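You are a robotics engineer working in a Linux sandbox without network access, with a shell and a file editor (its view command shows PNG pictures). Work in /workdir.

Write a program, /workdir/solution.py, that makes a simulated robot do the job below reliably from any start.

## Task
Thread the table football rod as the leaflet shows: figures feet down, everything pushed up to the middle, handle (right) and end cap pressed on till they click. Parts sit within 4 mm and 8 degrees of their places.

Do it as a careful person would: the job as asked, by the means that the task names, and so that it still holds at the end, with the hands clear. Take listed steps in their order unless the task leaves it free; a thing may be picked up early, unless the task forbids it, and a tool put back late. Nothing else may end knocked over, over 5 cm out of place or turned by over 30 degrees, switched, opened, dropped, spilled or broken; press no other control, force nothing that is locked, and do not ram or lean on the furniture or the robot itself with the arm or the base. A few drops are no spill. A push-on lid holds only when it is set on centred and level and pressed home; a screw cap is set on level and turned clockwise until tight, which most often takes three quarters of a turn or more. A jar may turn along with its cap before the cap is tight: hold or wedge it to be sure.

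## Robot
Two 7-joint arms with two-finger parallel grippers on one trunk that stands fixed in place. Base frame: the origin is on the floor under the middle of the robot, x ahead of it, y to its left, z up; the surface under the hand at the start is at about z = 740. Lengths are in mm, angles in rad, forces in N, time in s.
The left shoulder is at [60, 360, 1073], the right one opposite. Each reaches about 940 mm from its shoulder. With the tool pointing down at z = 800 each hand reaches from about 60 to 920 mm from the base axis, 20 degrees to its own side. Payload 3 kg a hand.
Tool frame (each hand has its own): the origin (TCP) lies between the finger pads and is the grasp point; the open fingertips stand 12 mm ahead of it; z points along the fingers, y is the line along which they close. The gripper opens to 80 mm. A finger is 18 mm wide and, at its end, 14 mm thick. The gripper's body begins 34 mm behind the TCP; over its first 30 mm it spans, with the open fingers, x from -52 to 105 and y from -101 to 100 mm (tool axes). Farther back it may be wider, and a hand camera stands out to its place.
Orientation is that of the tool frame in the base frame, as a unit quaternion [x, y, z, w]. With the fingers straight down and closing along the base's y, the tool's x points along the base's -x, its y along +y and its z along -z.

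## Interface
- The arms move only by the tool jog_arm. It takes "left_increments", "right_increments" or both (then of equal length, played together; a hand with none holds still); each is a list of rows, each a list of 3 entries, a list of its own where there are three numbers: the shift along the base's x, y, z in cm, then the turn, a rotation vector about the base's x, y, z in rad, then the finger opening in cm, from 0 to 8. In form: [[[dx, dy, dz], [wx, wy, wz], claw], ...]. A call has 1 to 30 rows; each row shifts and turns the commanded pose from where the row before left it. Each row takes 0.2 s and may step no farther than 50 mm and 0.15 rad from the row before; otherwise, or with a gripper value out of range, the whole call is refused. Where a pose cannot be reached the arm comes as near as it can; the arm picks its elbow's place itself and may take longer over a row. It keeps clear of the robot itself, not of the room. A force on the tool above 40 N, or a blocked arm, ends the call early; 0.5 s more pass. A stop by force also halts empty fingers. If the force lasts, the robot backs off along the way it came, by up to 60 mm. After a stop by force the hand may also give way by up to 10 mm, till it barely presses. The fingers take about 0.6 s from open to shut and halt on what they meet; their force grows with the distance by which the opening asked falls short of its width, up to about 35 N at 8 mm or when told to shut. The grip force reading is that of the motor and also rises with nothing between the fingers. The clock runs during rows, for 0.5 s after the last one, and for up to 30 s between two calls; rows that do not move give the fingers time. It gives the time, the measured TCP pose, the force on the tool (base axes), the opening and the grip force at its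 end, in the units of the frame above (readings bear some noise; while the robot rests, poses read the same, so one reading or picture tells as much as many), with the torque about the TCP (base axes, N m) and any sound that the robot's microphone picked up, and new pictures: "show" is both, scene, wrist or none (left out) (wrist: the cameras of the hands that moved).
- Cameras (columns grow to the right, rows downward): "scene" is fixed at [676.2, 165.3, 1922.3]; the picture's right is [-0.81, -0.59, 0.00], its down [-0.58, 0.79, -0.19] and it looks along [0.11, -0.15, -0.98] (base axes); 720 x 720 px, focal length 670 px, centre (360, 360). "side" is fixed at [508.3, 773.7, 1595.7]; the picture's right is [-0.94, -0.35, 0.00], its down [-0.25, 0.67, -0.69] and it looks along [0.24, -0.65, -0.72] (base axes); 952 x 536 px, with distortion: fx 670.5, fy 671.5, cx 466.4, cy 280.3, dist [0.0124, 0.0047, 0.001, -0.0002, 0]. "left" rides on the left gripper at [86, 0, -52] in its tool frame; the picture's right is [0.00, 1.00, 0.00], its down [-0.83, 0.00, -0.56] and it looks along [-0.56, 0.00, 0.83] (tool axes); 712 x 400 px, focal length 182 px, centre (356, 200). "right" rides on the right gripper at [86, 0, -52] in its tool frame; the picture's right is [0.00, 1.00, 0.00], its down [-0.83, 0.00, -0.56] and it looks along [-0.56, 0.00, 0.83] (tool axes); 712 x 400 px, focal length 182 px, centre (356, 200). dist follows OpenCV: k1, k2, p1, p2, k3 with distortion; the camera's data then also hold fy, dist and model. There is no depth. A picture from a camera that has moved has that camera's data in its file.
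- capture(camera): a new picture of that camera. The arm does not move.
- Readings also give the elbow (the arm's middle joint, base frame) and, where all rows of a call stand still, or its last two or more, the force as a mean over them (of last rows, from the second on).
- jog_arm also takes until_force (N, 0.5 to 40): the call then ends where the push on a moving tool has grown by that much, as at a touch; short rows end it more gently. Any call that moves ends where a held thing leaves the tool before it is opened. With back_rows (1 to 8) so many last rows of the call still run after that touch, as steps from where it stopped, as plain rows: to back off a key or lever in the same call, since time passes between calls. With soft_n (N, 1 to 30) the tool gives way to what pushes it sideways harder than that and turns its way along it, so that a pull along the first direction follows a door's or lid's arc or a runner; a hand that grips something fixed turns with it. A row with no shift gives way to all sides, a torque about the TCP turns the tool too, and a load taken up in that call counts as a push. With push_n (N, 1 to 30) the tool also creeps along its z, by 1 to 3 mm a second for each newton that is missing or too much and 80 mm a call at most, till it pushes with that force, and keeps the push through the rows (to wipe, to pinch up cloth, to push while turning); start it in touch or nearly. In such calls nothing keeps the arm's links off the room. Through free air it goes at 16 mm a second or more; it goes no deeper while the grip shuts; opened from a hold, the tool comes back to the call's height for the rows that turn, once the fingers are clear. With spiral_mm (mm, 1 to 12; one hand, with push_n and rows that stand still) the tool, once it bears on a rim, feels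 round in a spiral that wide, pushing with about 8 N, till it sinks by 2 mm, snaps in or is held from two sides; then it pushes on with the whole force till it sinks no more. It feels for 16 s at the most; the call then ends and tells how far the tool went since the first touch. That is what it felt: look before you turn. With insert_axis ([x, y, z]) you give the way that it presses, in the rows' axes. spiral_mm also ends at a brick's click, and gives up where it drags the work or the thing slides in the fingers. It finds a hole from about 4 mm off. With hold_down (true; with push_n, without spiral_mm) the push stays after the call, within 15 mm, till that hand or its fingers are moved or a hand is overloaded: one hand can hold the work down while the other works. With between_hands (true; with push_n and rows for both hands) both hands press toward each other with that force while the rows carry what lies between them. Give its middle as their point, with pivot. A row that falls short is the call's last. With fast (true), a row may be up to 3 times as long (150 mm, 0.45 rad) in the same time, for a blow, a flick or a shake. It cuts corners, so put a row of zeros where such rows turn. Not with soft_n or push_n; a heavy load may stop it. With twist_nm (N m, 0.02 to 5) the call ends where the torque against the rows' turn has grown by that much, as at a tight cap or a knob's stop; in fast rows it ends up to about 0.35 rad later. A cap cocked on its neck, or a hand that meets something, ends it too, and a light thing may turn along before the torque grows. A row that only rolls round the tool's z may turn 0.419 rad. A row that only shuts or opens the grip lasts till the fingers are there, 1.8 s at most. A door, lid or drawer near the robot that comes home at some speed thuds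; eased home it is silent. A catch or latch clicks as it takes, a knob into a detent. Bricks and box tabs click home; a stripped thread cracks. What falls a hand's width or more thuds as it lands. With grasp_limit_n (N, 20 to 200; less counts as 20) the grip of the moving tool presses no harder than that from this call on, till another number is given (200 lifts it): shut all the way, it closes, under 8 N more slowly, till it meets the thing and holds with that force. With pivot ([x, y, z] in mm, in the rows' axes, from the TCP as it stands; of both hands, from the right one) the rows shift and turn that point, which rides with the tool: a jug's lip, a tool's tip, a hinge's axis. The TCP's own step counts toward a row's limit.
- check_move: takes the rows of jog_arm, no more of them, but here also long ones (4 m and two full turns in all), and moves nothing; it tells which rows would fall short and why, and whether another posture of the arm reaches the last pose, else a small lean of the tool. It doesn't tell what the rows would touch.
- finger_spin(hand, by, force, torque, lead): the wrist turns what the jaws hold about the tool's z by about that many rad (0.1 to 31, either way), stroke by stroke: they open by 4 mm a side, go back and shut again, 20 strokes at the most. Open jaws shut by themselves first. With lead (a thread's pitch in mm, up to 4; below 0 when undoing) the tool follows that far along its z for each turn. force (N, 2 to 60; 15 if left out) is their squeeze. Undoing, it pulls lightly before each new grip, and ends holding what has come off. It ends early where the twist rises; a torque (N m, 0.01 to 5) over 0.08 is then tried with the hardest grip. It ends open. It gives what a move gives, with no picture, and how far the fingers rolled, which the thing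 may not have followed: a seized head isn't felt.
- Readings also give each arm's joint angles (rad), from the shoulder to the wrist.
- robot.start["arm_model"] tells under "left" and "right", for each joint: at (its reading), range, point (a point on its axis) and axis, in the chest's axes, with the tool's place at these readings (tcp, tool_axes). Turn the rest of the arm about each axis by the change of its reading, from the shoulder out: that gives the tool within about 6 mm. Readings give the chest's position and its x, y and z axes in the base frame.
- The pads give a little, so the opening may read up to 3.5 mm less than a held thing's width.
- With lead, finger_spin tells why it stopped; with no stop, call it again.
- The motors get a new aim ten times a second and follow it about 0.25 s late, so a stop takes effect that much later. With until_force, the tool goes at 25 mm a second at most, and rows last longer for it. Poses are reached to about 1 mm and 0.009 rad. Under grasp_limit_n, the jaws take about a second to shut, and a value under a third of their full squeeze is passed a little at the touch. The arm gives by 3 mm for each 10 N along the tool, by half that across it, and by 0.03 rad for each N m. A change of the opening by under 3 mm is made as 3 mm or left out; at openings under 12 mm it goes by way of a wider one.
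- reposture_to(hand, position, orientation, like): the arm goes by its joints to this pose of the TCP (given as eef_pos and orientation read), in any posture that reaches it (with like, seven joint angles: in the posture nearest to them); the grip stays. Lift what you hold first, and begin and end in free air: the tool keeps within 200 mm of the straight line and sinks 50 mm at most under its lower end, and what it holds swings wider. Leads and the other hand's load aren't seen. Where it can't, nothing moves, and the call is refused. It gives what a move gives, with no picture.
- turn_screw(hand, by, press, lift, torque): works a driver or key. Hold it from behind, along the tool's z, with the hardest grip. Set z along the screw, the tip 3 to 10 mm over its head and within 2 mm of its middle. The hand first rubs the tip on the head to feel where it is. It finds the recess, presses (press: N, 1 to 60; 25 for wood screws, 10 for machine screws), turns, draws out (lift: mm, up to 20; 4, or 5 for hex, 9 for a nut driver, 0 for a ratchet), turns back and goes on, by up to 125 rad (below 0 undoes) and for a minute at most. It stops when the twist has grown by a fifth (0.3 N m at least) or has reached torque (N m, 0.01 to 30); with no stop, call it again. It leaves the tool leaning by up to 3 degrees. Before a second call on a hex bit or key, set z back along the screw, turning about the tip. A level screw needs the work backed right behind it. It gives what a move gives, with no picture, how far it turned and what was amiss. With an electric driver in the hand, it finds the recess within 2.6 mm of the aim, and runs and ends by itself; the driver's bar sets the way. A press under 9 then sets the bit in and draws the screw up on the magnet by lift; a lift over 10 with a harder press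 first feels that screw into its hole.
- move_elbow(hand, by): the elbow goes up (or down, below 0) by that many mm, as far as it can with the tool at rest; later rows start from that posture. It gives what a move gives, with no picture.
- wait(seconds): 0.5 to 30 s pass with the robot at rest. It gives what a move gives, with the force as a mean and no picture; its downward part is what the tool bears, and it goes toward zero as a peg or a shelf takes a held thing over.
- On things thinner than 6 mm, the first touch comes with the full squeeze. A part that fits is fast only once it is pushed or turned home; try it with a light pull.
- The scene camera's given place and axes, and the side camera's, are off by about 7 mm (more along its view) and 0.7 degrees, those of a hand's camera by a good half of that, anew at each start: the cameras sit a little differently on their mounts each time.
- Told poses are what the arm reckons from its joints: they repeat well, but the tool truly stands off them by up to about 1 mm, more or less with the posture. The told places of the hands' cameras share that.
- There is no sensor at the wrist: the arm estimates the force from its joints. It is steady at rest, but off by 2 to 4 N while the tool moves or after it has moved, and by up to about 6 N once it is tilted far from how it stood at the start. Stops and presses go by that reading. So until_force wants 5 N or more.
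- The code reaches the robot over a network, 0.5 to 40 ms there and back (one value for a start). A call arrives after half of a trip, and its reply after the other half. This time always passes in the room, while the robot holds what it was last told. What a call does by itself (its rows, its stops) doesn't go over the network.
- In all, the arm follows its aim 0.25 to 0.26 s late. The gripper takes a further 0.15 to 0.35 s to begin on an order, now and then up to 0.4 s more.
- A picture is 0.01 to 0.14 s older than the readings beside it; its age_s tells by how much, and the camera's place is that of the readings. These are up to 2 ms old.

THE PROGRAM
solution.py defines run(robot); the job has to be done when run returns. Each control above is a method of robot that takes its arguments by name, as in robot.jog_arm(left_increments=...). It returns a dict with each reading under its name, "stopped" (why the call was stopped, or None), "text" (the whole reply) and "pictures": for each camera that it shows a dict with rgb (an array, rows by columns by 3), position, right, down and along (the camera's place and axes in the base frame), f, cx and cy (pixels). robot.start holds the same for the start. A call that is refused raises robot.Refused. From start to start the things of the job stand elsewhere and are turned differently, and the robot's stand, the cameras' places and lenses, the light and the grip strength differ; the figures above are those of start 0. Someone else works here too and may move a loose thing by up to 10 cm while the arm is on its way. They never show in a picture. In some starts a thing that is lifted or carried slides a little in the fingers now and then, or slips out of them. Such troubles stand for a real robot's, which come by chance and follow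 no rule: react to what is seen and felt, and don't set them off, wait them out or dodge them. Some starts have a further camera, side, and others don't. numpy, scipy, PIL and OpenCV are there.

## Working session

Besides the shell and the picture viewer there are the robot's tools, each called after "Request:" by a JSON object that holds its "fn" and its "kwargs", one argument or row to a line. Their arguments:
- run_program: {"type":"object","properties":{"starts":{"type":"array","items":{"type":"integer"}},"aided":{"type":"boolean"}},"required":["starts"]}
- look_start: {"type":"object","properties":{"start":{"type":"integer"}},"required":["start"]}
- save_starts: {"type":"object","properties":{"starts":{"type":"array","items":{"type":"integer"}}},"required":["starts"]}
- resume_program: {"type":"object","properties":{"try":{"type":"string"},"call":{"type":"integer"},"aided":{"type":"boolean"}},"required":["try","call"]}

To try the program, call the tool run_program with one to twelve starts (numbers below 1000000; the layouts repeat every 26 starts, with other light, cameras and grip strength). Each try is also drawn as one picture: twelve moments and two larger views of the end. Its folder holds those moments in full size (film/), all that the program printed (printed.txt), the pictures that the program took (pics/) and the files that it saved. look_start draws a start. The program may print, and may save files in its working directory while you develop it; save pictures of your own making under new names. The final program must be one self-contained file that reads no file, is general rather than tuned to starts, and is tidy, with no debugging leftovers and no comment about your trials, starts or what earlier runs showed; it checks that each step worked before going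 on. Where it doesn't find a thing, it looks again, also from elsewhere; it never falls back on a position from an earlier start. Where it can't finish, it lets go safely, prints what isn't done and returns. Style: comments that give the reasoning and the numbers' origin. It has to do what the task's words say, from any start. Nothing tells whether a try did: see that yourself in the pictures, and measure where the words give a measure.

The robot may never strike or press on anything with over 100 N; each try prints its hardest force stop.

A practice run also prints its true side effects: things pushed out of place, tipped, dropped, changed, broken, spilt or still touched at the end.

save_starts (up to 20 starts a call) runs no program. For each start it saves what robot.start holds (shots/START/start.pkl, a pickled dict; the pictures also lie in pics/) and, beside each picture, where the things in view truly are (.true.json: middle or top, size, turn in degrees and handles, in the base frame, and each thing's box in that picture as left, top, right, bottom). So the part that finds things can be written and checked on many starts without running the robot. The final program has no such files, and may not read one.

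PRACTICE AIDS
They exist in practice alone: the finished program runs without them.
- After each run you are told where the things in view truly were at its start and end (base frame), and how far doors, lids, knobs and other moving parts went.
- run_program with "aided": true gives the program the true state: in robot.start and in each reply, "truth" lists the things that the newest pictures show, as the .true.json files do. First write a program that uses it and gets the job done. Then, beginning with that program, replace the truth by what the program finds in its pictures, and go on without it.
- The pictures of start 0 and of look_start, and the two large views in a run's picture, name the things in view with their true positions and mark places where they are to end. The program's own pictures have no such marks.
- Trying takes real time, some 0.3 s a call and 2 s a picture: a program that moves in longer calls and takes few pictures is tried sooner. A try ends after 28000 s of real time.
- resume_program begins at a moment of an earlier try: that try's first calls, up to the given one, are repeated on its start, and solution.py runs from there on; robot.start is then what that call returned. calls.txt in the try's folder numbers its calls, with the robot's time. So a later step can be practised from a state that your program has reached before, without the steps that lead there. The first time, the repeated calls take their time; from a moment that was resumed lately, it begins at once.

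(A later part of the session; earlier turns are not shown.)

```bash
cd /workdir && cat src/p5_job.py
```

```text
# ---------------------------------------------------------------- the job

HIGH = TABLE + 310      # the hand is clear of everything here, the leaflets too


class Half:
    """One hand, with its board and its half of the rod. Outward is +1 on the left, -1 on the right."""

    def __init__(self, robot, room, side, outward, last):
        self.hand, self.room, self.outward = Hand(robot, side), room, outward
        self.parked = Pose(np.array([450, outward * 420, HIGH]), WIDE)
        self.rod = None         # at the rod's middle, x along this half
        self.board = self.board_home = None
        # The part in the fingers, the grip that took it, and its pose in the tool's frame.
        self.held = self.grip = self.in_hand = None
        self.reach = {}
        self.seating = SAME     # the axes that it is to have in the rod's frame
        self.parts, seat = [], COLLAR
        points = [grid(*[np.linspace(-half, half, int(half / 3)) for half in BOARD_HALF], [0])]
        for kind, along, across in ORDER + [(last, *LAST_CRADLE)]:
            cradle = resting_poses(kind)[0].shifted([along, -outward * across, 0])
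            self.parts.append(Part(kind, cradle, ROD_HALF - DEPTH[kind.name] if kind is last else seat))
            points.append(cloud(cradle_shape(kind)) + level(cradle.at))
            seat += kind.length
        self.board_cloud = np.vstack(points)
        room.halves.append(self)

    def note(self, *what):
        pass

    # ------------------------------------------------------------ getting about

    def gap(self, tool, points):
        """The least distance from the hand in this pose, or from its load, to the points."""
        least = clearance(tool, hand_boxes(max(self.hand.opening, self.hand.width)), points)
        if self.held:
            load = [(solid.min(0), solid.max(0)) for solid in self.held.kind.shape]
            least = min(least, clearance(tool.times(self.in_hand), load, points))
        return least

    def first_free(self, ways, margin):
        """The first of the ways that keeps the margin all along, or None."""
        points = self.room.obstacles()
        for way in ways:
            if all(self.gap(pose, points) > margin
                   for first, second in zip(way, way[1:]) for pose in first.steps_to(second, 8, 3.5)):
                return way
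        return None

    @staticmethod
    def across(first, last):
        """From one pose to another within the wrist's range: upright, and if need be by way of WIDE."""
        ends = [Pose(pose.at, turn_onto(pose.axes[:, 2], -UP) @ pose.axes) for pose in (first, last)]
        turned = abs(heading(ends[0].axes) - heading(ends[1].axes))
        way = [first, last]
        if turned > 20:
            way[1:1] = [end for end, pose in zip(ends, way) if pose.axes[2, 2] > -.75]
        if turned > 150:
            way.insert(1 + (first.axes[2, 2] > -.75), Pose((first.at + last.at) / 2, WIDE))
        return way

    def route(self, goal):
        """The lowest way to the pose that keeps clear: up, along and across the rod, down."""
        start, points = self.hand.aim, self.room.obstacles()
        margin = min(8, self.gap(start, points) - 1, self.gap(goal, points) - 1)

        def ways():
            lowest = max(start.at[2], goal.at[2])
            for height in [lowest, *[h for h in TABLE + np.arange(130, 330, 20) if h > lowest + 5]]:
                yield [start, *self.across(start.at_height(height), goal.at_height(height)), goal]
                # Under the rod, the hand has to go in and out from the robot's side.
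                for aside in 40, 90:
                    out, back_in = start.shifted(-aside * X), goal.shifted(-aside * X)
                    for lead, tail in ([start, out], [goal]), ([start], [back_in, goal]):
                        yield [*lead, *self.across(lead[-1].at_height(height), tail[0].at_height(height)), *tail]

        way = self.first_free(ways(), max(margin, 0))
        if way is None:
            # The hand stands nearer to something than it should: leave upward, and come from high up.
            way = self.first_free([[*self.across(start.at_height(HIGH), goal.at_height(HIGH)), goal]], 0)
        if way is None:
            raise Trouble('there is no free way')
        return [pose for before, pose in zip([start, *way], way)
                if np.linalg.norm(pose.at - before.at) + degrees_between(pose.axes, before.axes) > .1] or [goal]

    def travel(self, goal, opening=None):
        hand = self.hand
        if opening is not None:
            hand.opening = opening
        way = self.route(goal)
        if not hand.reaches(*way, slack=10):
            # A joint has run into its stop. High over the table the arm can unwind.
            self.note('UNWIND', hand.aim, goal)
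            hand.move(*self.route(hand.aim.shifted(-90 * X).at_height(HIGH)))
            hand.reposture(self.parked)
            way = self.route(goal)
            if not hand.reaches(*way, slack=10):
                raise Trouble('the arm does not reach there')
        hand.move(*way, step=30 if self.held else 40, rest=1)
        self.arrive(goal)

    def arrive(self, goal):
        self.hand.settle()
        if np.linalg.norm(self.hand.pose.at - goal.at) > 12:
            raise Trouble('the arm did not get there')

    def carry(self, goal):
        """Take the held part to the rod's tip so that it has little to fall, and nothing to hit.

        It goes as low as there is room, down the free lane of the board. It crosses to the rod
        only beyond the tip, since the hand could not get at a part that lay under the rod.
        """
        hand, start, room = self.hand, self.hand.aim, self.room
        along, lane = self.rod.local(start.at)[:2]
        if room.support(start.at) > TABLE and any(part.state == 'cradle' for part in self.parts):
            lane = self.rod.local(self.board.place(self.board.local(start.at) * X))[1]
        beyond = max(self.rod.local(goal.at)[0], ROD_HALF + 70)
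        first, corner, last = [Pose(self.rod.place([*point, 0]), axes) for point, axes in (
            ((along, lane), start.axes), ((beyond, lane), goal.axes), ((beyond, self.outward * 55), goal.axes))]
        corners = [pose.at_height(0) for pose in (start, *self.across(first, corner), last, goal)]
        poses = [pose for begin, end in zip(corners, corners[1:]) for pose in (begin, *begin.steps_to(end, self.PACE if begin is corners[-3] else 30, 7.5))]

        points = room.obstacles()
        if room.dish and (self.held.kind is FIGURE or self.held.kind.length > 50):
            # A long part can slide or droop 40 mm between the pads, and must still pass over the dish.
            points = np.vstack([points, room.dish.place(room.clouds['dish']) + 40 * UP])
        heights = [next((height for height in np.arange(TABLE + 20, HIGH, 6)
                         if self.gap(pose.at_height(height), points) > 8), HIGH) for pose in poses]
        heights[0], heights[-1] = max(heights[0], start.at[2] + 12), max(heights[-1], goal.at[2])
        # Be up a row before a thing and a row after it, and climb 35 mm a row at most.
        rows = np.arange(len(poses))
        heights = (heights - 35 * np.maximum(abs(rows - rows[:, None]) - 1, 0)).max(1)
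        way = self.first_free(([pose.at_height(height + extra) for pose, height in zip(poses, heights)] + [goal]
                               for extra in (0, 10, 25)), 3)
        if way and hand.reaches(*way[::3], goal, slack=10):
            self.note('way', [int(pose.at[2] - TABLE) for pose in way])
            hand.move(start.shifted(8 * UP), *start.shifted(8 * UP).steps_to(way[0], 30, 8), *way, step=48, corner=0)
            self.arrive(goal)
        else:
            self.note('NO CARRY', way is None)
            self.travel(goal)

    PACE = 30

    def park(self):
        self.travel(self.parked)

    def overview(self, x, y, height):
        self.travel(Pose(np.array([x, y, TABLE + height]), WIDE), 80)
        return self.hand.look()

    # ------------------------------------------------------------ the rod

    def survey_room(self):
        """Find the stand, the rod, both boards and the dish from high over the table."""
        room = self.room
        for x, y in (700, 0), (720, 120), (680, -120), (740, -40), (640, 60):
            view = self.overview(x, y, 310)
            stand = find_stand(view)
            rod = stand and find_rod(view, stand)
            if rod:
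                room.rod, room.stand = rod, rod.at_height(TABLE)
                for half in room.halves:
                    half.rod = Pose(rod.at, upright(half.outward * rod.axes[:, 0]))
                    half.set_board(find_board(view, half.rod))
                return
        raise Trouble('the rod was not found')

    def find_dish(self, view):
        view.hide(self.hand_solids() + self.room.solids())
        for _, [pose] in sightings(view, BALL, self.room, [Pose(22 * UP, SAME)]):
            if self.off_rod(pose.at) > 0 and self.room.support(pose.at) == TABLE and looks_right(view, BALL, pose):
                self.room.dish = Pose(pose.at, SAME).at_height(TABLE)
                return

    def hand_solids(self):
        return [self.hand.pose.place(box(*zip(low, high))) for low, high in hand_boxes(self.hand.width)[3:]]

    def over_rod(self, distance, height=0):
        return Pose(self.rod.place([distance, 0, height]), self.rod.axes @ FLIP)

    def off_rod(self, point):
        """How far the point lies from the rod, on the robot's side."""
        return self.outward * self.rod.local(point)[1]

    def feel_rod(self):
        """Measure this half of the rod by touch, which also takes out this arm's own errors."""
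        hand, points = self.hand, []
        for distance in 240, 375:
            self.travel(self.over_rod(distance, 55), 50)
            if hand.touch(self.over_rod(distance, 0), 8):
                raise Trouble('something lies on the rod')
            hand.grip(0, grasp_limit_n=20)      # the arm gives way until the rod is between the pads
            if abs(hand.width - 2 * ROD_RADIUS) > 2:
                raise Trouble('the rod is not where it was seen')
            points.append(hand.pose.at)
            hand.relax()
            hand.grip(40)
            hand.move(hand.aim.back(45))
        along = upright(points[1] - points[0])
        self.rod = Pose(level(points[1]) - 375 * along[:, 0] + self.rod.at[2] * UP, along)

        hand.grip(0, grasp_limit_n=200)
        if not hand.touch(self.over_rod(375, 8), 5):
            raise Trouble('the top of the rod was not felt')
        self.rod = self.rod.at_height(hand.pose.at[2] - TIPS - ROD_RADIUS)
        hand.move(self.over_rod(375, 40))
        self.travel(self.over_rod(ROD_HALF + PAD + 25, -2))
        if not hand.touch(self.over_rod(ROD_HALF + PAD - 20, -2), 5):
            raise Trouble("the rod's tip was not felt")
        self.rod = self.rod.shifted((self.rod.local(hand.pose.at)[0] - PAD - ROD_HALF) * along[:, 0])
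        hand.move(self.over_rod(ROD_HALF + PAD + 20, 20))
        self.room.rod = Pose(self.rod.at, upright(self.outward * along[:, 0]))

    # ------------------------------------------------------------ the board

    def set_board(self, board):
        if board:
            self.board = board
            for part in self.parts:
                if part.state == 'cradle':
                    part.pose = board.times(part.cradle)

    def survey_board(self):
        middle = self.board.at if self.board else self.rod.place([220, 0, 0]) - 140 * X
        for back, aside, height in (25, 0, 210), (0, 80, 260), (50, -80, 300):
            view = self.overview(middle[0] - back, middle[1] + aside, height)
            board = find_board(view, self.rod)
            if board:
                self.set_board(board)
                self.board_home = self.board_home or board
                return view
        raise Trouble('the board was not found')

    def drag_board(self, goal):
        """Press the open fingertips on the lane between the cradles, and slide the board along."""
        hand, board = self.hand, self.board
        goal = goal.shifted(7 * unit(goal.at - board.at))   # the arm lags the pull by this much
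        press = Pose(np.array([-10, 7 * self.outward, TIPS]), downward(self.outward * Y, 6))
        self.travel(board.times(press).shifted(30 * UP), 80)
        if not hand.touch(board.times(press).shifted(-8 * UP), 6):
            raise Trouble('the board was not felt')
        start, end = hand.aim, goal.times(press).at_height(hand.aim.at[2])
        with suppress(Jolt):    # it has to be one call of at most 30 rows, for the press to last
            hand.move(end, step=max(6, np.linalg.norm(end.at - start.at) / 25),
                      turning=max(1.4, degrees_between(start.axes, end.axes) / 25), wait=4, push_n=24)
        hand.settle()
        hand.move(hand.aim.shifted(45 * UP), step=15, rest=2)
        hand.settle()
        self.set_board(goal)

    def draw_board_out(self):
        """Draw the board from under the rod, until the hand fits between its parts and the rod.

        The hand is 105 mm wide to each side and a threaded part 17.5, so the far row of cradles
        must be 124 mm from the rod. Returns the last view of the board.
        """
        for _ in range(4):
            view = self.survey_board()
            way = LAST_CRADLE[1] + 138 - self.off_rod(self.board.at)
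            cradles = [part.pose.at for part in self.parts if part.state == 'cradle']
            if way > -25 and all(self.off_rod(point) > 124 for point in cradles):
                return view
            self.drag_board(Pose(self.board.at + way * self.outward * self.rod.axes[:, 1], self.rod.axes))
        raise Trouble('the board does not come out from under the rod')

    def put_board_back(self):
        """Push the board back to its place, with the open fingertips at its near edge."""
        hand = self.hand
        edge = Pose(np.array([0, self.outward * (BOARD_HALF[1] + PAD), TIPS - 5.5]), downward(self.outward * Y))
        for _ in range(4):
            self.survey_board()
            board, home = self.board, self.board_home
            if np.linalg.norm(home.at - board.at) < 25 and degrees_between(board.axes, home.axes) < 15:
                return
            start, end = board.times(edge), board.towards(home, .93).times(edge)
            behind = start.shifted(10 * start.axes[:, 0])
            self.travel(behind.back(30), 80)
            if hand.touch(behind, 6):
                hand.move(hand.aim.back(1.5))
            for pose in start, end:
                if hand.touch(pose.at_height(hand.aim.at[2]), 15):      # sliding takes about 4 N
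                    break
            hand.move(hand.aim.shifted(6 * hand.aim.axes[:, 0]).back(35))
        raise Trouble('the board is not back in its place')

    # ------------------------------------------------------------ looking for a part

    def look_down_on(self, kind, point, nearer=0, aside=0):
< truncated lines 292-549 >
...f):
        """Off the support, then back the way that the hand came."""
        raised, points = self.hand.aim.shifted(3 * UP), self.room.obstacles()
        clear = all(self.gap(raised.back(30).shifted(rise * UP), points) > 2 for rise in (0, 15, 30))
        self.hand.move(raised, raised.back(30 if clear else HOVER), step=10)

    def put_down(self, place):
        """Set the held part down, feeling round for the cradle's opening if it stops on the rim."""
        hand, part = self.hand, self.held
        tool = place.times(self.in_hand.inverse())
        self.travel(tool.back(40))
        for index, shift in enumerate([0 * X, 3 * X, -3 * X, 3 * Y, -3 * Y, 0 * X]):
            if index:
                hand.move(hand.aim.shifted(3 * UP), tool.shifted(shift).at_height(hand.aim.at[2] + 3))
            hand.touch(tool.shifted(shift - 2 * UP), 6)
            if hand.pose.at[2] < tool.at[2] + 5:
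                break
        self.let_go()
        part.state, part.pose, part.on_tip = 'lost', place, False

    def let_go(self):
        hand = self.hand
        hand.relax()
        if self.grip:
            hand.grip(max(self.grip.opening, hand.width + 8))
        self.held = self.grip = None
        hand.move(hand.aim.back(HOVER), step=25, rest=1)
        hand.settle()

    # ------------------------------------------------------------ on the rod

    def carrying(self, distance):
        """The tool's pose that has the held part on the rod's axis at this distance."""
        return self.on_rod(self.held.kind, distance, self.seating).times(self.in_hand.inverse())

    def lean_for(self, part, in_hand):
        """A seating for the usual grip. Near the rod's middle the hand must lean towards the robot."""
        for lean in (0,) if part.kind is FIGURE else (0, 20, 35):
            seating = turn(X, -self.outward * lean)
            if self.hand.reaches(*[self.on_rod(part.kind, distance, seating).times(in_hand.inverse())
                                   for distance in (ROD_HALF, part.seat - 30)]):
                return seating
        return SAME

    def check_figure(self):
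        """A figure is heavy and long enough to slide or turn between the pads: look how it sits."""
        hand = self.hand
        view, before = hand.look(), hand.pose.times(self.in_hand)
        pose = fit_held_figure(view, hand.pose, before)
        self.note('held', before.local(pose.at), degrees_between(pose.axes, before.axes), hand.width)
        moved = np.linalg.norm(pose.at - before.at) > 5 or degrees_between(pose.axes, before.axes) > 5
        if moved and looks_right(view, FIGURE, pose):
            self.in_hand = hand.pose.inverse().times(pose)
            hand.move(hand.aim.shifted(15 * self.rod.axes[:, 0]))
            hand.move(self.carrying(ROD_HALF + 20), step=15, rest=1)
            hand.settle()
            return True
        return False

    def thread(self, part):
        """Bring the part on to the rod's tip, feeling round for the bore if it does not go.

        Returns whether it still sits in the fingers as it was taken.
        """
        hand, kind = self.hand, part.kind
        self.carry(self.carrying(ROD_HALF + GAP))
        moved = kind is FIGURE and self.check_figure()
        part.on_tip = True
        depth = min(20, DEPTH.get(kind.name, 30) - 10)
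        # The rod has to part the squeezed rubber, which takes more force.
        force = 25 if kind is BUMPER else 12
        hand.clicked = False
        # The chamfers catch about 2.5 mm. A part slides between the pads, mostly downward.
        along, pads = self.rod.axes[:, 0], hand.aim.axes[:, 1]
        upward = UP if abs(pads @ along) > .7 else unit(np.cross(along, pads))
        upward = upward * np.sign(upward[2] + 1e-6)
        for lift, aside in [(z, 0) for z in (0, 3, -3, 6, -6, 9)] + list(grid((0, 4, -4), (3.5, -3.5))):
            shift = lift * upward + aside * np.cross(along, upward)
            if lift or aside:
                hand.move(self.carrying(ROD_HALF + 5).shifted(shift), step=8)
            hand.touch(self.carrying(ROD_HALF - depth).shifted(shift), force, step=5)
            got = (self.carrying(ROD_HALF).at - hand.pose.at) @ self.rod.axes[:, 0]
            self.note('thread', part, lift, aside, got, hand.force)
            if got > 7:
                break
            hand.move(self.carrying(ROD_HALF + 5).shifted(shift), step=8)
        else:
            hand.move(self.carrying(ROD_HALF + 20))
            if kind.name in DEPTH:      # then it has its closed end to the rod
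                self.in_hand = self.in_hand.times(Pose(0 * X, turn(UP, 180)))
            raise Trouble(f'the {kind.name} does not go on the rod')
        # The rod now tells where the part sits in the fingers.
        hand.relax()
        self.note('in hand', self.in_hand.at, hand.pose.local(self.on_rod(kind, ROD_HALF - got).at))
        self.in_hand = Pose(hand.pose.local(self.on_rod(kind, ROD_HALF - got).at), self.in_hand.axes)
        return not moved and got > depth - 3

    def bring(self, part):
        """Get a part from the board or the table on to the rod, or else to a better place."""
        usual = part.state == 'cradle'
        if usual:
            grip, place = self.usual_grip(part), None
            self.seating = self.lean_for(part, grip.tool.inverse().times(grip.part))
        else:
            grip, self.seating, place = self.plan(part)
            self.note('plan', part, 'tool', grip.tool, grip.width, grip.opening, 'seating', self.seating is not None and Pose(0, self.seating), 'place', place)
        self.take(part, grip)
        if not usual:
            self.lift()
        if place:
            self.put_down(place)
        elif self.thread(part) and usual:
            self.set_on_rod(part, self.held_distance())
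        else:
            self.leave_on_tip(part)

    def leave_on_tip(self, part):
        """This grip would foul the rod farther on: slide the part just far enough to take it anew."""
        hand = self.hand
        # A part that is askew in the fingers binds, till the hand gives way and the rod has turned it.
        for _ in range(3):
            with suppress(Jolt):
                hand.move(self.first_stage(part.kind, self.in_hand, self.seating)[1], step=2, rest=1, soft_n=5)
            hand.settle()
            distance = self.held_distance()
            self.in_hand = Pose(hand.pose.local(self.on_rod(part.kind, distance).at), self.in_hand.axes)
            self.note('tip', part, distance - self.first_distance(part.kind), hand.force)
            if distance < self.first_distance(part.kind) + 8:
                self.set_on_rod(part, distance)
                self.let_go()
                part.state = 'lost'
                return
        hand.move(self.carrying(ROD_HALF + 20), step=4, soft_n=5)
        hand.settle()
        raise Trouble(f'the {part.kind.name} binds on the rod')

    def held_distance(self):
        return self.rod.local(self.hand.pose.place(self.in_hand.at))[0] - self.held.kind.length / 2

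    def take_on_rod(self, part):
        hand, kind = self.hand, part.kind
        in_hand = Pose(np.array([-kind.hold, 0, PAD_MIDDLE]), FLIP)
        self.seating = self.lean_for(part, in_hand)
        pose = self.on_rod(kind, self.distance(part), self.seating)
        grip = Grip(pose.times(in_hand.inverse()), pose, kind.width, kind.width + 16, 0)
        self.travel(grip.tool.back(HOVER), grip.opening)
        if hand.touch(grip.tool, 8) and hand.pose.at[2] > grip.tool.at[2] + 3:
            raise Trouble(f'the fingers met something over the {kind.name}')
        self.close(part, grip)
        self.in_hand = Pose(hand.pose.local(pose.at), FLIP)

    def goal(self, part):
        """Where the hand leaves a part on the rod.

        The next part pushes a figure the last stretch, over which it swings into hanging plumb.
        This also spares the arm the reach to the middle with the hand upright.
        """
        return max(part.seat + 35, 200) if part.kind is FIGURE else part.seat

    def push_home(self, part):
        """Slide the held part inward until it rests on the one before it."""
        hand, goal = self.hand, self.goal(part)
        if part.kind is FIGURE:
            hand.move(self.carrying(min(goal, self.held_distance())), step=10)
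            return
        if self.held_distance() > goal + 10:
            hand.move(self.carrying(goal + 10), step=10)
        for force in 8, 16:
            hand.touch(self.carrying(goal - 6), force)
            if self.held_distance() < goal + 2.5:
                break
        self.note('home', part, self.held_distance() - goal)

    def press_on(self, part):
        """Press the handle or cap on until it clicks.

        The arm gives 1.6 N a mm, so its aim goes up to 24 mm beyond, for just under 40 N.
        """
        hand = self.hand
        hand.touch(self.carrying(part.seat), 12)
        for beyond in 0, 5, 10, 14, 17, 20, 22, 24:
            if hand.clicked:
                return
            hand.move(self.carrying(part.seat - beyond), step=2.5, rest=1)
            self.note('press', part, beyond, self.held_distance() - part.seat, hand.force, hand.clicked)

    def finish(self, part):
        """Take a part that is on the rod to its place, let go, and look whether it is there."""
        if not self.held:
            self.take_on_rod(part)
        closed = part.kind.name in DEPTH
        (self.press_on if closed else self.push_home)(part)
        felt = self.held_distance()
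        self.set_on_rod(part, felt)
        self.let_go()
        if not self.see_on_rod(part, felt):
            raise Trouble(f'the {part.kind.name} is not on the rod')
        # Touch is good to 1 mm and the picture to 2.5; a figure's place is not final yet.
        errors = np.array([felt, self.distance(part)]) - self.goal(part)
        if (errors < ((15, 15) if part.kind is FIGURE else (2.5, 4.5))).all() and (self.hand.clicked or not closed):
            part.state = 'home'

    def break_off(self, part):
        """After a failed step: get the hand empty and clear, and count the part as lost."""
        hand = self.hand
        if self.held:
            part.pose = hand.pose.times(self.in_hand)
        if part.state == 'held' and hand.width > self.grip.width / 2:
            grip = self.grip._replace(part=self.grip.tool.times(self.in_hand))
            moving = self.way_to_move(part, grip.part, [grip])
            part.state = 'lost'     # if putting it down fails as well, the fingers just open
            if hand.pose.at[2] < grip.tool.at[2] + 10:
                self.lift()
            self.put_down(moving[1] if moving else grip.part)
        else:
            self.let_go()
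        part.state = 'lost'

    def fit(self, part):
        steps = {'lost': self.search, 'cradle': self.bring, 'loose': self.bring, 'rod': self.finish}
        failed = False
        for _ in range(40):
            if part.state == 'home':
                return
            try:
                (self.break_off if failed else steps[part.state])(part)
                failed = False
            except Stuck:
                raise
            except Trouble as trouble:
                self.note('TROUBLE', part, repr(trouble)[:70])
                failed = True
        raise Stuck(f'the {part.kind.name} would not go to its place')

    def swing_of(self, part):
        """By how many degrees a figure on the rod hangs askew, seen from the robot's side."""
        view = self.overview(*self.rod.place([part.seat + 60, self.outward * 90, 0])[:2], 200)

        def score(change):
            pose = self.on_rod(FIGURE, part.seat + change[0], turn(X, change[1]))
            total, area = view.cover(FIGURE.shape, pose, 'red')
            return view.outline(FIGURE.shape, pose) + .3 * total / area

        change, top = climb(score, (1.5, 4), max(grid([0], np.arange(-30, 31, 3)), key=score))
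        self.note('plumb', change, top)
        return change[1]

    def set_plumb(self, part):
        """Friction can keep a figure some 7 degrees askew. Pads that close on its head right it."""
        hand, aim = self.hand, 0
        swing = self.swing_of(part)
        for _ in range(3):
            if abs(swing) < self.ASKEW:
                return
            head = self.on_rod(FIGURE, part.seat, turn(X, aim)).place((HEAD + 3) * UP)
            tools = [Pose(head, self.rod.axes @ turn(X, -self.outward * lean) @ FLIP).back(PAD_MIDDLE)
                     for lean in (0, 12, 22, 32)]
            tool = next((tool for tool in tools if self.in_reach(tool.back(HOVER)) and self.in_reach(tool)), tools[-1])
            self.travel(tool.back(HOVER), 45)
            if not hand.touch(tool, 8):
                hand.grip(0, grasp_limit_n=20)
                self.note('head', hand.width, hand.force, tool)
                hand.grip(40)
            hand.move(tool.back(HOVER))
            swing = self.swing_of(part)
            aim -= np.clip(swing, -5, 5)    # what is left is the arm's own error
        if abs(swing) > 7:
            raise Trouble('a figure hangs askew')

    ASKEW = 4

    def prepare(self):
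        """Make room for the hand and measure the rod. After a mishap, look at everything anew."""
        for again in False, True, True:
            try:
                if again:
                    self.hand.grip(50)
                    self.let_go()
                    self.survey_room()
                self.find_dish(self.survey_board())
                self.draw_board_out()
                return self.feel_rod()
            except Trouble as trouble:
                self.note('TROUBLE prepare', repr(trouble)[:70])
                reason = trouble
        raise reason

    def assemble(self):
        self.prepare()
        for part in self.parts:
            self.fit(part)
        for part in self.parts:
            if part.kind is FIGURE:
                self.set_plumb(part)

    def work(self):
        """Do this half and tidy up, whatever happens. Returns what is left undone."""
        undone = []
        for step in self.assemble, self.put_board_back, self.park:
            try:
                step()
            except Trouble as trouble:
                undone.append(f'{self.hand.side} half: {trouble}')
                with suppress(Trouble):
                    self.break_off(self.held) if self.held else self.let_go()
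        missing = [part.kind.name for part in self.parts if part.state != 'home']
        return undone + [f'not on the {self.hand.side} half: {", ".join(missing)}'] * bool(missing)


def run(robot):
    room = Room()
    right, left = Half(robot, room, 'right', -1, HANDLE), Half(robot, room, 'left', 1, CAP)
    try:
        left.park()
        right.survey_room()
    except Trouble as trouble:
        print(f'Nothing is done: {trouble}.')
        return
    undone = right.work() + left.work()
    print('Not done: ' + '; '.join(undone) + '.' if undone else 'The rod is threaded.')
```

```bash
cd /workdir && sed -n 290,552p src/p5_job.py
```

```text
    def look_down_on(self, kind, point, nearer=0, aside=0):
        """A close picture of a part at the point, from this much nearer the robot and aside, or None."""
        hand, points = self.hand, self.room.obstacles()
        # The picture ends 14 degrees behind the camera's plumb line, and must hold the whole part.
        nearer += .375 * np.ptp(np.vstack(kind.shape), axis=0).max()
        # The fingers have to pass over a figure that has landed on its feet.
        lowest = 185 if kind is FIGURE else 130
        for farther, height in (0, 130), (0, 165), (40, 165), (0, 200), (60, 200), (120, 200):
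            height = max(height, lowest)
            camera = level(point) + [-nearer - farther, aside, TABLE + height]
            tool = Pose(camera - WIDE @ hand.mount, WIDE)
            # The rod must not stand between the camera and the point.
            past_rod = camera + (point - camera) * (height - ROD_HEIGHT) / height
            hidden = abs(self.off_rod(past_rod)) < 18 and self.rod.local(past_rod)[0] < ROD_HALF + 10
            if not hidden and clearance(tool, hand_boxes(80), points) > 10 and self.in_reach(tool):
                self.travel(tool, 80)
                view = hand.look()
                view.hide(self.hand_solids() + self.room.solids())
                return view
        return None

    def search_table(self, part, view):
        """Look closely at what may be the part in the view. True if it was."""
        kind, room, ways = part.kind, self.room, resting_poses(part.kind)
        view.hide(self.hand_solids() + room.solids())
        for score, (seen, *_) in sightings(view, kind, room, ways)[:3]:
            self.note('sighting', part, seen, score)
            above = score > .3 and self.look_down_on(kind, seen.place(middle_of(kind)))
            near = [poses for _, poses in (sightings(above, kind, room, ways) if above else [])
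                    if np.linalg.norm(level(poses[0].at - seen.at)) < 60]
            if not near:
                continue
            middle, guesses = near[0][0].place(middle_of(kind)), near[0]
            if kind.name in DEPTH:
                # Its ends look much alike, but a part that has hardly moved has not turned round.
                guesses = [guess for guess in guesses if guess.axes[:, 0] @ part.pose.axes[:, 0] > .7
                           and np.linalg.norm(level(guess.at - part.pose.at)) < .6 * kind.length] or guesses
            views = [above, *filter(None, [self.look_down_on(kind, middle, 35, aside) for aside in (80, -80)])]
            pose, top = fit_loose(views, kind, guesses)
            self.note('close', part, pose, top, [looks_right(view, kind, pose) for view in views])
            if np.mean([looks_right(view, kind, pose) for view in views]) >= .5:
                self.set_found(part, pose)
                part.views = [above]
                return True
        return False

    def set_found(self, part, pose):
        """Note where a part lies: loose, or just as it should in its cradle."""
        cradle = self.board.times(part.cradle)
        lined_up = pose.axes[:, 0] @ cradle.axes[:, 0]
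        if part.kind.name not in DEPTH:
            lined_up = abs(lined_up)
        if part.kind is FIGURE:
            lined_up = min(lined_up, pose.axes[2, 2])
        if np.linalg.norm(pose.at - cradle.at) < 6 and lined_up > .98:
            part.state, part.pose = 'cradle', Pose(level(pose.at) + cradle.at[2] * UP, cradle.axes)
        else:
            part.state, part.pose = 'loose', pose

    def on_rod(self, kind, distance, seating=SAME):
        """The pose of a part on the rod with its inner face this far from the middle."""
        return self.rod.times(Pose((distance + kind.length / 2) * X, seating))

    def distance(self, part):
        return self.rod.local(part.pose.at)[0] - part.kind.length / 2

    def see_on_rod(self, part, near):
        """Look for the part along the rod from above this distance. True if it is there."""
        kind = part.kind
        spot = self.over_rod(min(near + kind.length / 2, ROD_HALF + 10), HOVER)
        if np.linalg.norm(self.hand.pose.at - spot.at) > 55:
            self.travel(spot, 50)
        view = self.hand.look()

        def pose(change):
            return self.on_rod(kind, change[0], turn(X, change[1]))

        def score(change):
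            total, area = view.cover(kind.shape, pose(change), kind.colour)
            return view.outline(kind.shape, pose(change)) + .3 * total / area

        distances = np.arange(max(part.seat - 2, near - 90), min(near + 60, ROD_HALF - min(kind.length / 2, 15)), 2)
        start = max(grid(distances, (-24, -12, 0, 12, 24) if kind is FIGURE else (0,)), key=score)
        change, top = climb(score, (1, 4 if kind is FIGURE else 0), start)
        self.note('seen', part, change[0] - part.seat, change[0] - near, change[1], top)
        if top < .45:
            return False
        self.set_on_rod(part, *change)
        return True

    def set_on_rod(self, part, distance, swing=0):
        """Note the part's place on the rod, and that of those which it has pushed along."""
        part.state, part.pose = 'rod', self.on_rod(part.kind, distance, turn(X, swing))
        for earlier in self.parts[:self.parts.index(part)][::-1]:
            distance = max(min(self.distance(earlier), distance - earlier.kind.length), earlier.seat)
            earlier.pose = self.on_rod(earlier.kind, distance)

    def search(self, part):
        """Find a part that is not where it should be: on the rod, the board or the table."""
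        near = np.clip(self.distance(part), part.seat, ROD_HALF - part.kind.length / 2)
        if part.on_tip and self.see_on_rod(part, near):
            return
        if self.search_table(part, self.draw_board_out()):
            return
        for along, aside, height in (470, 130, 230), (200, 120, 260), (500, 50, 260), (0, 150, 260), (-300, 150, 300):
            x, y = self.rod.place([along, self.outward * aside, 0])[:2]
            if self.in_reach(Pose(np.array([x, y, TABLE + height]), WIDE)):
                if self.search_table(part, self.overview(x, y, height)):
                    return
        if not any(self.see_on_rod(part, near) for near in np.arange(ROD_HALF - 60, part.seat, -120)):
            raise Stuck(f'the {part.kind.name} is not to be found')

    # ------------------------------------------------------------ taking and putting down

    def usual_grip(self, part):
        """From above, camera outward, the fingertips 2.5 mm over the cradles' 4 mm rails."""
        kind = part.kind
        point = part.pose.place(kind.hold * X)
        height = point[2] + 4 if kind is FIGURE else BOARD_TOP + 6.5 + TIPS
        return Grip(Pose(point, downward(part.pose.axes[:, 0])).at_height(height), part.pose,
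                    kind.width, kind.width + 16, 0)

    @staticmethod
    def first_distance(kind):
        """From here on a part stays on the rod by itself, and a finger finds the rod under it."""
        return ROD_HALF - DEPTH[kind.name] + 3 if kind.name in DEPTH else ROD_HALF - kind.length / 2 - 20

    def first_stage(self, kind, in_hand, seating):
        """The tool's poses before the rod's tip, and with the part just far enough on to stay."""
        return [self.on_rod(kind, distance, seating).times(in_hand.inverse())
                for distance in (ROD_HALF + GAP, self.first_distance(kind))]

    def in_reach(self, pose):
        """Whether the arm gets to the pose from a neutral one. Near poses share their answer."""
        key = (*np.round(pose.at / 8), *np.round(pose.axes.ravel() * 15))
        if key not in self.reach:
            neutral = Pose(self.rod.place([300, self.outward * 170, 100]), WIDE)
            self.reach[key] = abs(heading(pose.axes)) < 130 and self.hand.reaches(neutral, pose)
        return self.reach[key]

    def threading_grip(self, part, pose):
        """The easiest grip on the part in this pose that can also thread it: (grip, seating) or None."""
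        kind, options = part.kind, []
        points, own = self.room.obstacles(without=part), pose.place(part.cloud)
        for grip in grips(part, pose):
            in_hand = grip.tool.inverse().times(grip.part)
            if abs(in_hand.axes[1, 0]) < .1 or kind is FIGURE:      # no pad covers the bore
                for cost, axes in seatings(kind, in_hand, self.outward):
                    swing = degrees_between(self.rod.axes @ axes, grip.part.axes)
                    options.append((grip.cost + cost + swing / 15, grip, axes))
        known = {}
        for _, grip, seating in sorted(options, key=lambda option: option[0]):
            if id(grip) not in known:
                known[id(grip)] = fitted(grip, points, own)
            grip = known[id(grip)]
            if grip:
                stage = self.first_stage(kind, grip.tool.inverse().times(grip.part), seating)
                if (all(clearance(tool, hand_boxes(grip.opening), points) > 0 for tool in stage)
                        and all(map(self.in_reach, [*stage, grip.tool, grip.tool.back(HOVER)]))):
                    return grip, seating
        return None

    def plan(self, part):
        """How to take a loose part: (grip, seating, None), or (grip, None, a better place for it)."""
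        direct = self.threading_grip(part, part.pose)
        if direct:
            return (*direct, None)
        points, own = self.room.obstacles(without=part), part.pose.place(part.cloud)
        options = (fitted(grip, points, own) for grip in sorted(grips(part, part.pose), key=lambda g: g.cost))
        options = list(islice((grip for grip in options
                               if grip and self.in_reach(grip.tool) and self.in_reach(grip.tool.back(HOVER))), 5))
        moving = options and self.way_to_move(part, part.pose, options)
        if not moving:
            raise Stuck(f'the {part.kind.name} lies where the hand cannot take it')
        return moving[0], None, moving[1]

    def way_to_move(self, part, pose, options):
        """One of the grips, and a place that it gets the part to and from where that can be threaded."""
        points = self.room.obstacles(without=part)
        for place in islice(self.better_places(part, pose), 60):
            for grip in options:
                tool = place.times(grip.part.inverse()).times(grip.tool)
                if (all(clearance(tool.back(way), hand_boxes(grip.opening), points) > 0 for way in (0, 25, HOVER))
                        and self.in_reach(tool)):
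                    if self.threading_grip(part, place):
                        return grip, place
                    break
        return None

    def better_places(self, part, pose):
        """Level poses for a part that lies much like this: its cradle, then free spots on the table."""
        kind, cradle = part.kind, self.board.times(part.cradle)
        ups = pose.axes.T if kind is FIGURE else [pose.axes[:, 0], unit(np.cross(pose.axes[:, 0], np.cross(UP, pose.axes[:, 0]) + 1e-9))]
        up = max([*ups, *np.negative(ups)], key=lambda axis: axis[2])
        axes = turn_onto(up, UP) @ pose.axes
        facing = upright(min(axes.T[[0, 2]], key=lambda axis: abs(axis[2])))
        if abs(axes[2, 0]) < .5 and (kind is not FIGURE or axes[2, 2] > .5):
            for degrees in 0, 180:
                yield Pose(cradle.at, turn(UP, degrees) @ cradle.axes @ upright(axes[:, 0]).T @ axes)
        points = self.room.obstacles(without=part)
        height = TABLE - (np.vstack(kind.shape) @ axes[2]).min()
        spots = self.rod.place(grid(np.arange(-40, 561, 30), self.outward * np.arange(70, 220, 30), [0]))
        for spot in sorted(spots, key=lambda spot: np.linalg.norm(spot - pose.at) - .5 * self.off_rod(spot)):
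            for degrees in range(0, 360, 45):
                place = Pose(spot, turn(UP, degrees) @ facing.T @ axes).at_height(height)
                own = place.place(np.vstack(kind.shape))
                near = points[np.linalg.norm(points - place.at, axis=1) < 120]
                if self.room.on_table(own, 35).all() and (cdist(own, near) > 25).all():
                    yield place

    def take(self, part, grip):
        """Look at the part from just behind the grip, correct that, and close on the part."""
        hand, kind = self.hand, part.kind
        part.tried.append(grip.tool)
        self.travel(grip.tool.back(HOVER), grip.opening)
        view = hand.look()
        if part.state == 'cradle':
            pose = fit_resting([view], kind, part.pose, (2, 2, 0))
        else:
            turns = kind is FIGURE or abs(part.pose.axes[2, 0]) < .98
            pose = fit_resting([view, *part.views], kind, part.pose, (2, 2, 4 * turns))
        self.note('locate', part, part.pose.local(pose.at), degrees_between(pose.axes, part.pose.axes), view.outline(kind.shape, pose))
        if np.linalg.norm(pose.at - part.pose.at) > 8 or not looks_right(view, kind, pose):
            if not part.views:
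                raise Trouble(f'the {kind.name} is not where it was')
            pose = part.pose    # it has just been seen from three sides, and the fingers will tell
        change = pose.times(part.pose.inverse())
        tool = change.times(grip.tool)
        grip = grip._replace(tool=tool.at_height(max(tool.at[2], grip.tool.at[2])), part=change.times(grip.part))
        part.pose = pose
        hand.move(grip.tool.back(30), step=20)
        # Round a flat washer the fingertips feel for the support, to get all of its rim.
        if hand.touch(grip.tool.shifted(-5 * UP * lies_flat(kind, pose)), 8):
            if hand.pose.at[2] > grip.tool.at[2] + 4:
                raise Trouble(f'the fingers met something over the {kind.name}')
            hand.move(hand.pose.shifted(.5 * UP))
        self.close(part, grip)

    def close(self, part, grip):
        hand, kind = self.hand, part.kind
        self.grip, part.on_tip = grip, False
        # The full squeeze would flatten the rubber bumper's bore.
        hand.grip(0, grasp_limit_n=20 if kind is BUMPER else 200)
        self.note('closed', part, hand.width, grip.width)
        if not -5 < hand.width - grip.width < 2.5:
            raise Trouble(f'the fingers missed the {kind.name}')
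        # The pads have brought the part to their middle and into line with them.
        self.held, part.on_tip = part, part.state == 'rod'
        planned = grip.tool.inverse().times(grip.part)
        self.in_hand = planned.shifted(-grip.tool.local(hand.pose.at) * [1, 0, 1])
        hand.relax()
        if part.state != 'rod':
            part.state = 'held'
            # A figure's hub reads over 25 across, and 24 from end to end.
            if kind is FIGURE and grip.width == FIGURE.width and hand.width < 24.6:
                self.in_hand = self.in_hand.times(Pose(0 * X, turn(UP, 90)))
                raise Trouble('the pads cover the bore')

    def lift(self):
        """Off the support, then back the way that the hand came."""
        raised, points = self.hand.aim.shifted(3 * UP), self.room.obstacles()
        clear = all(self.gap(raised.back(30).shifted(rise * UP), points) > 2 for rise in (0, 15, 30))
```

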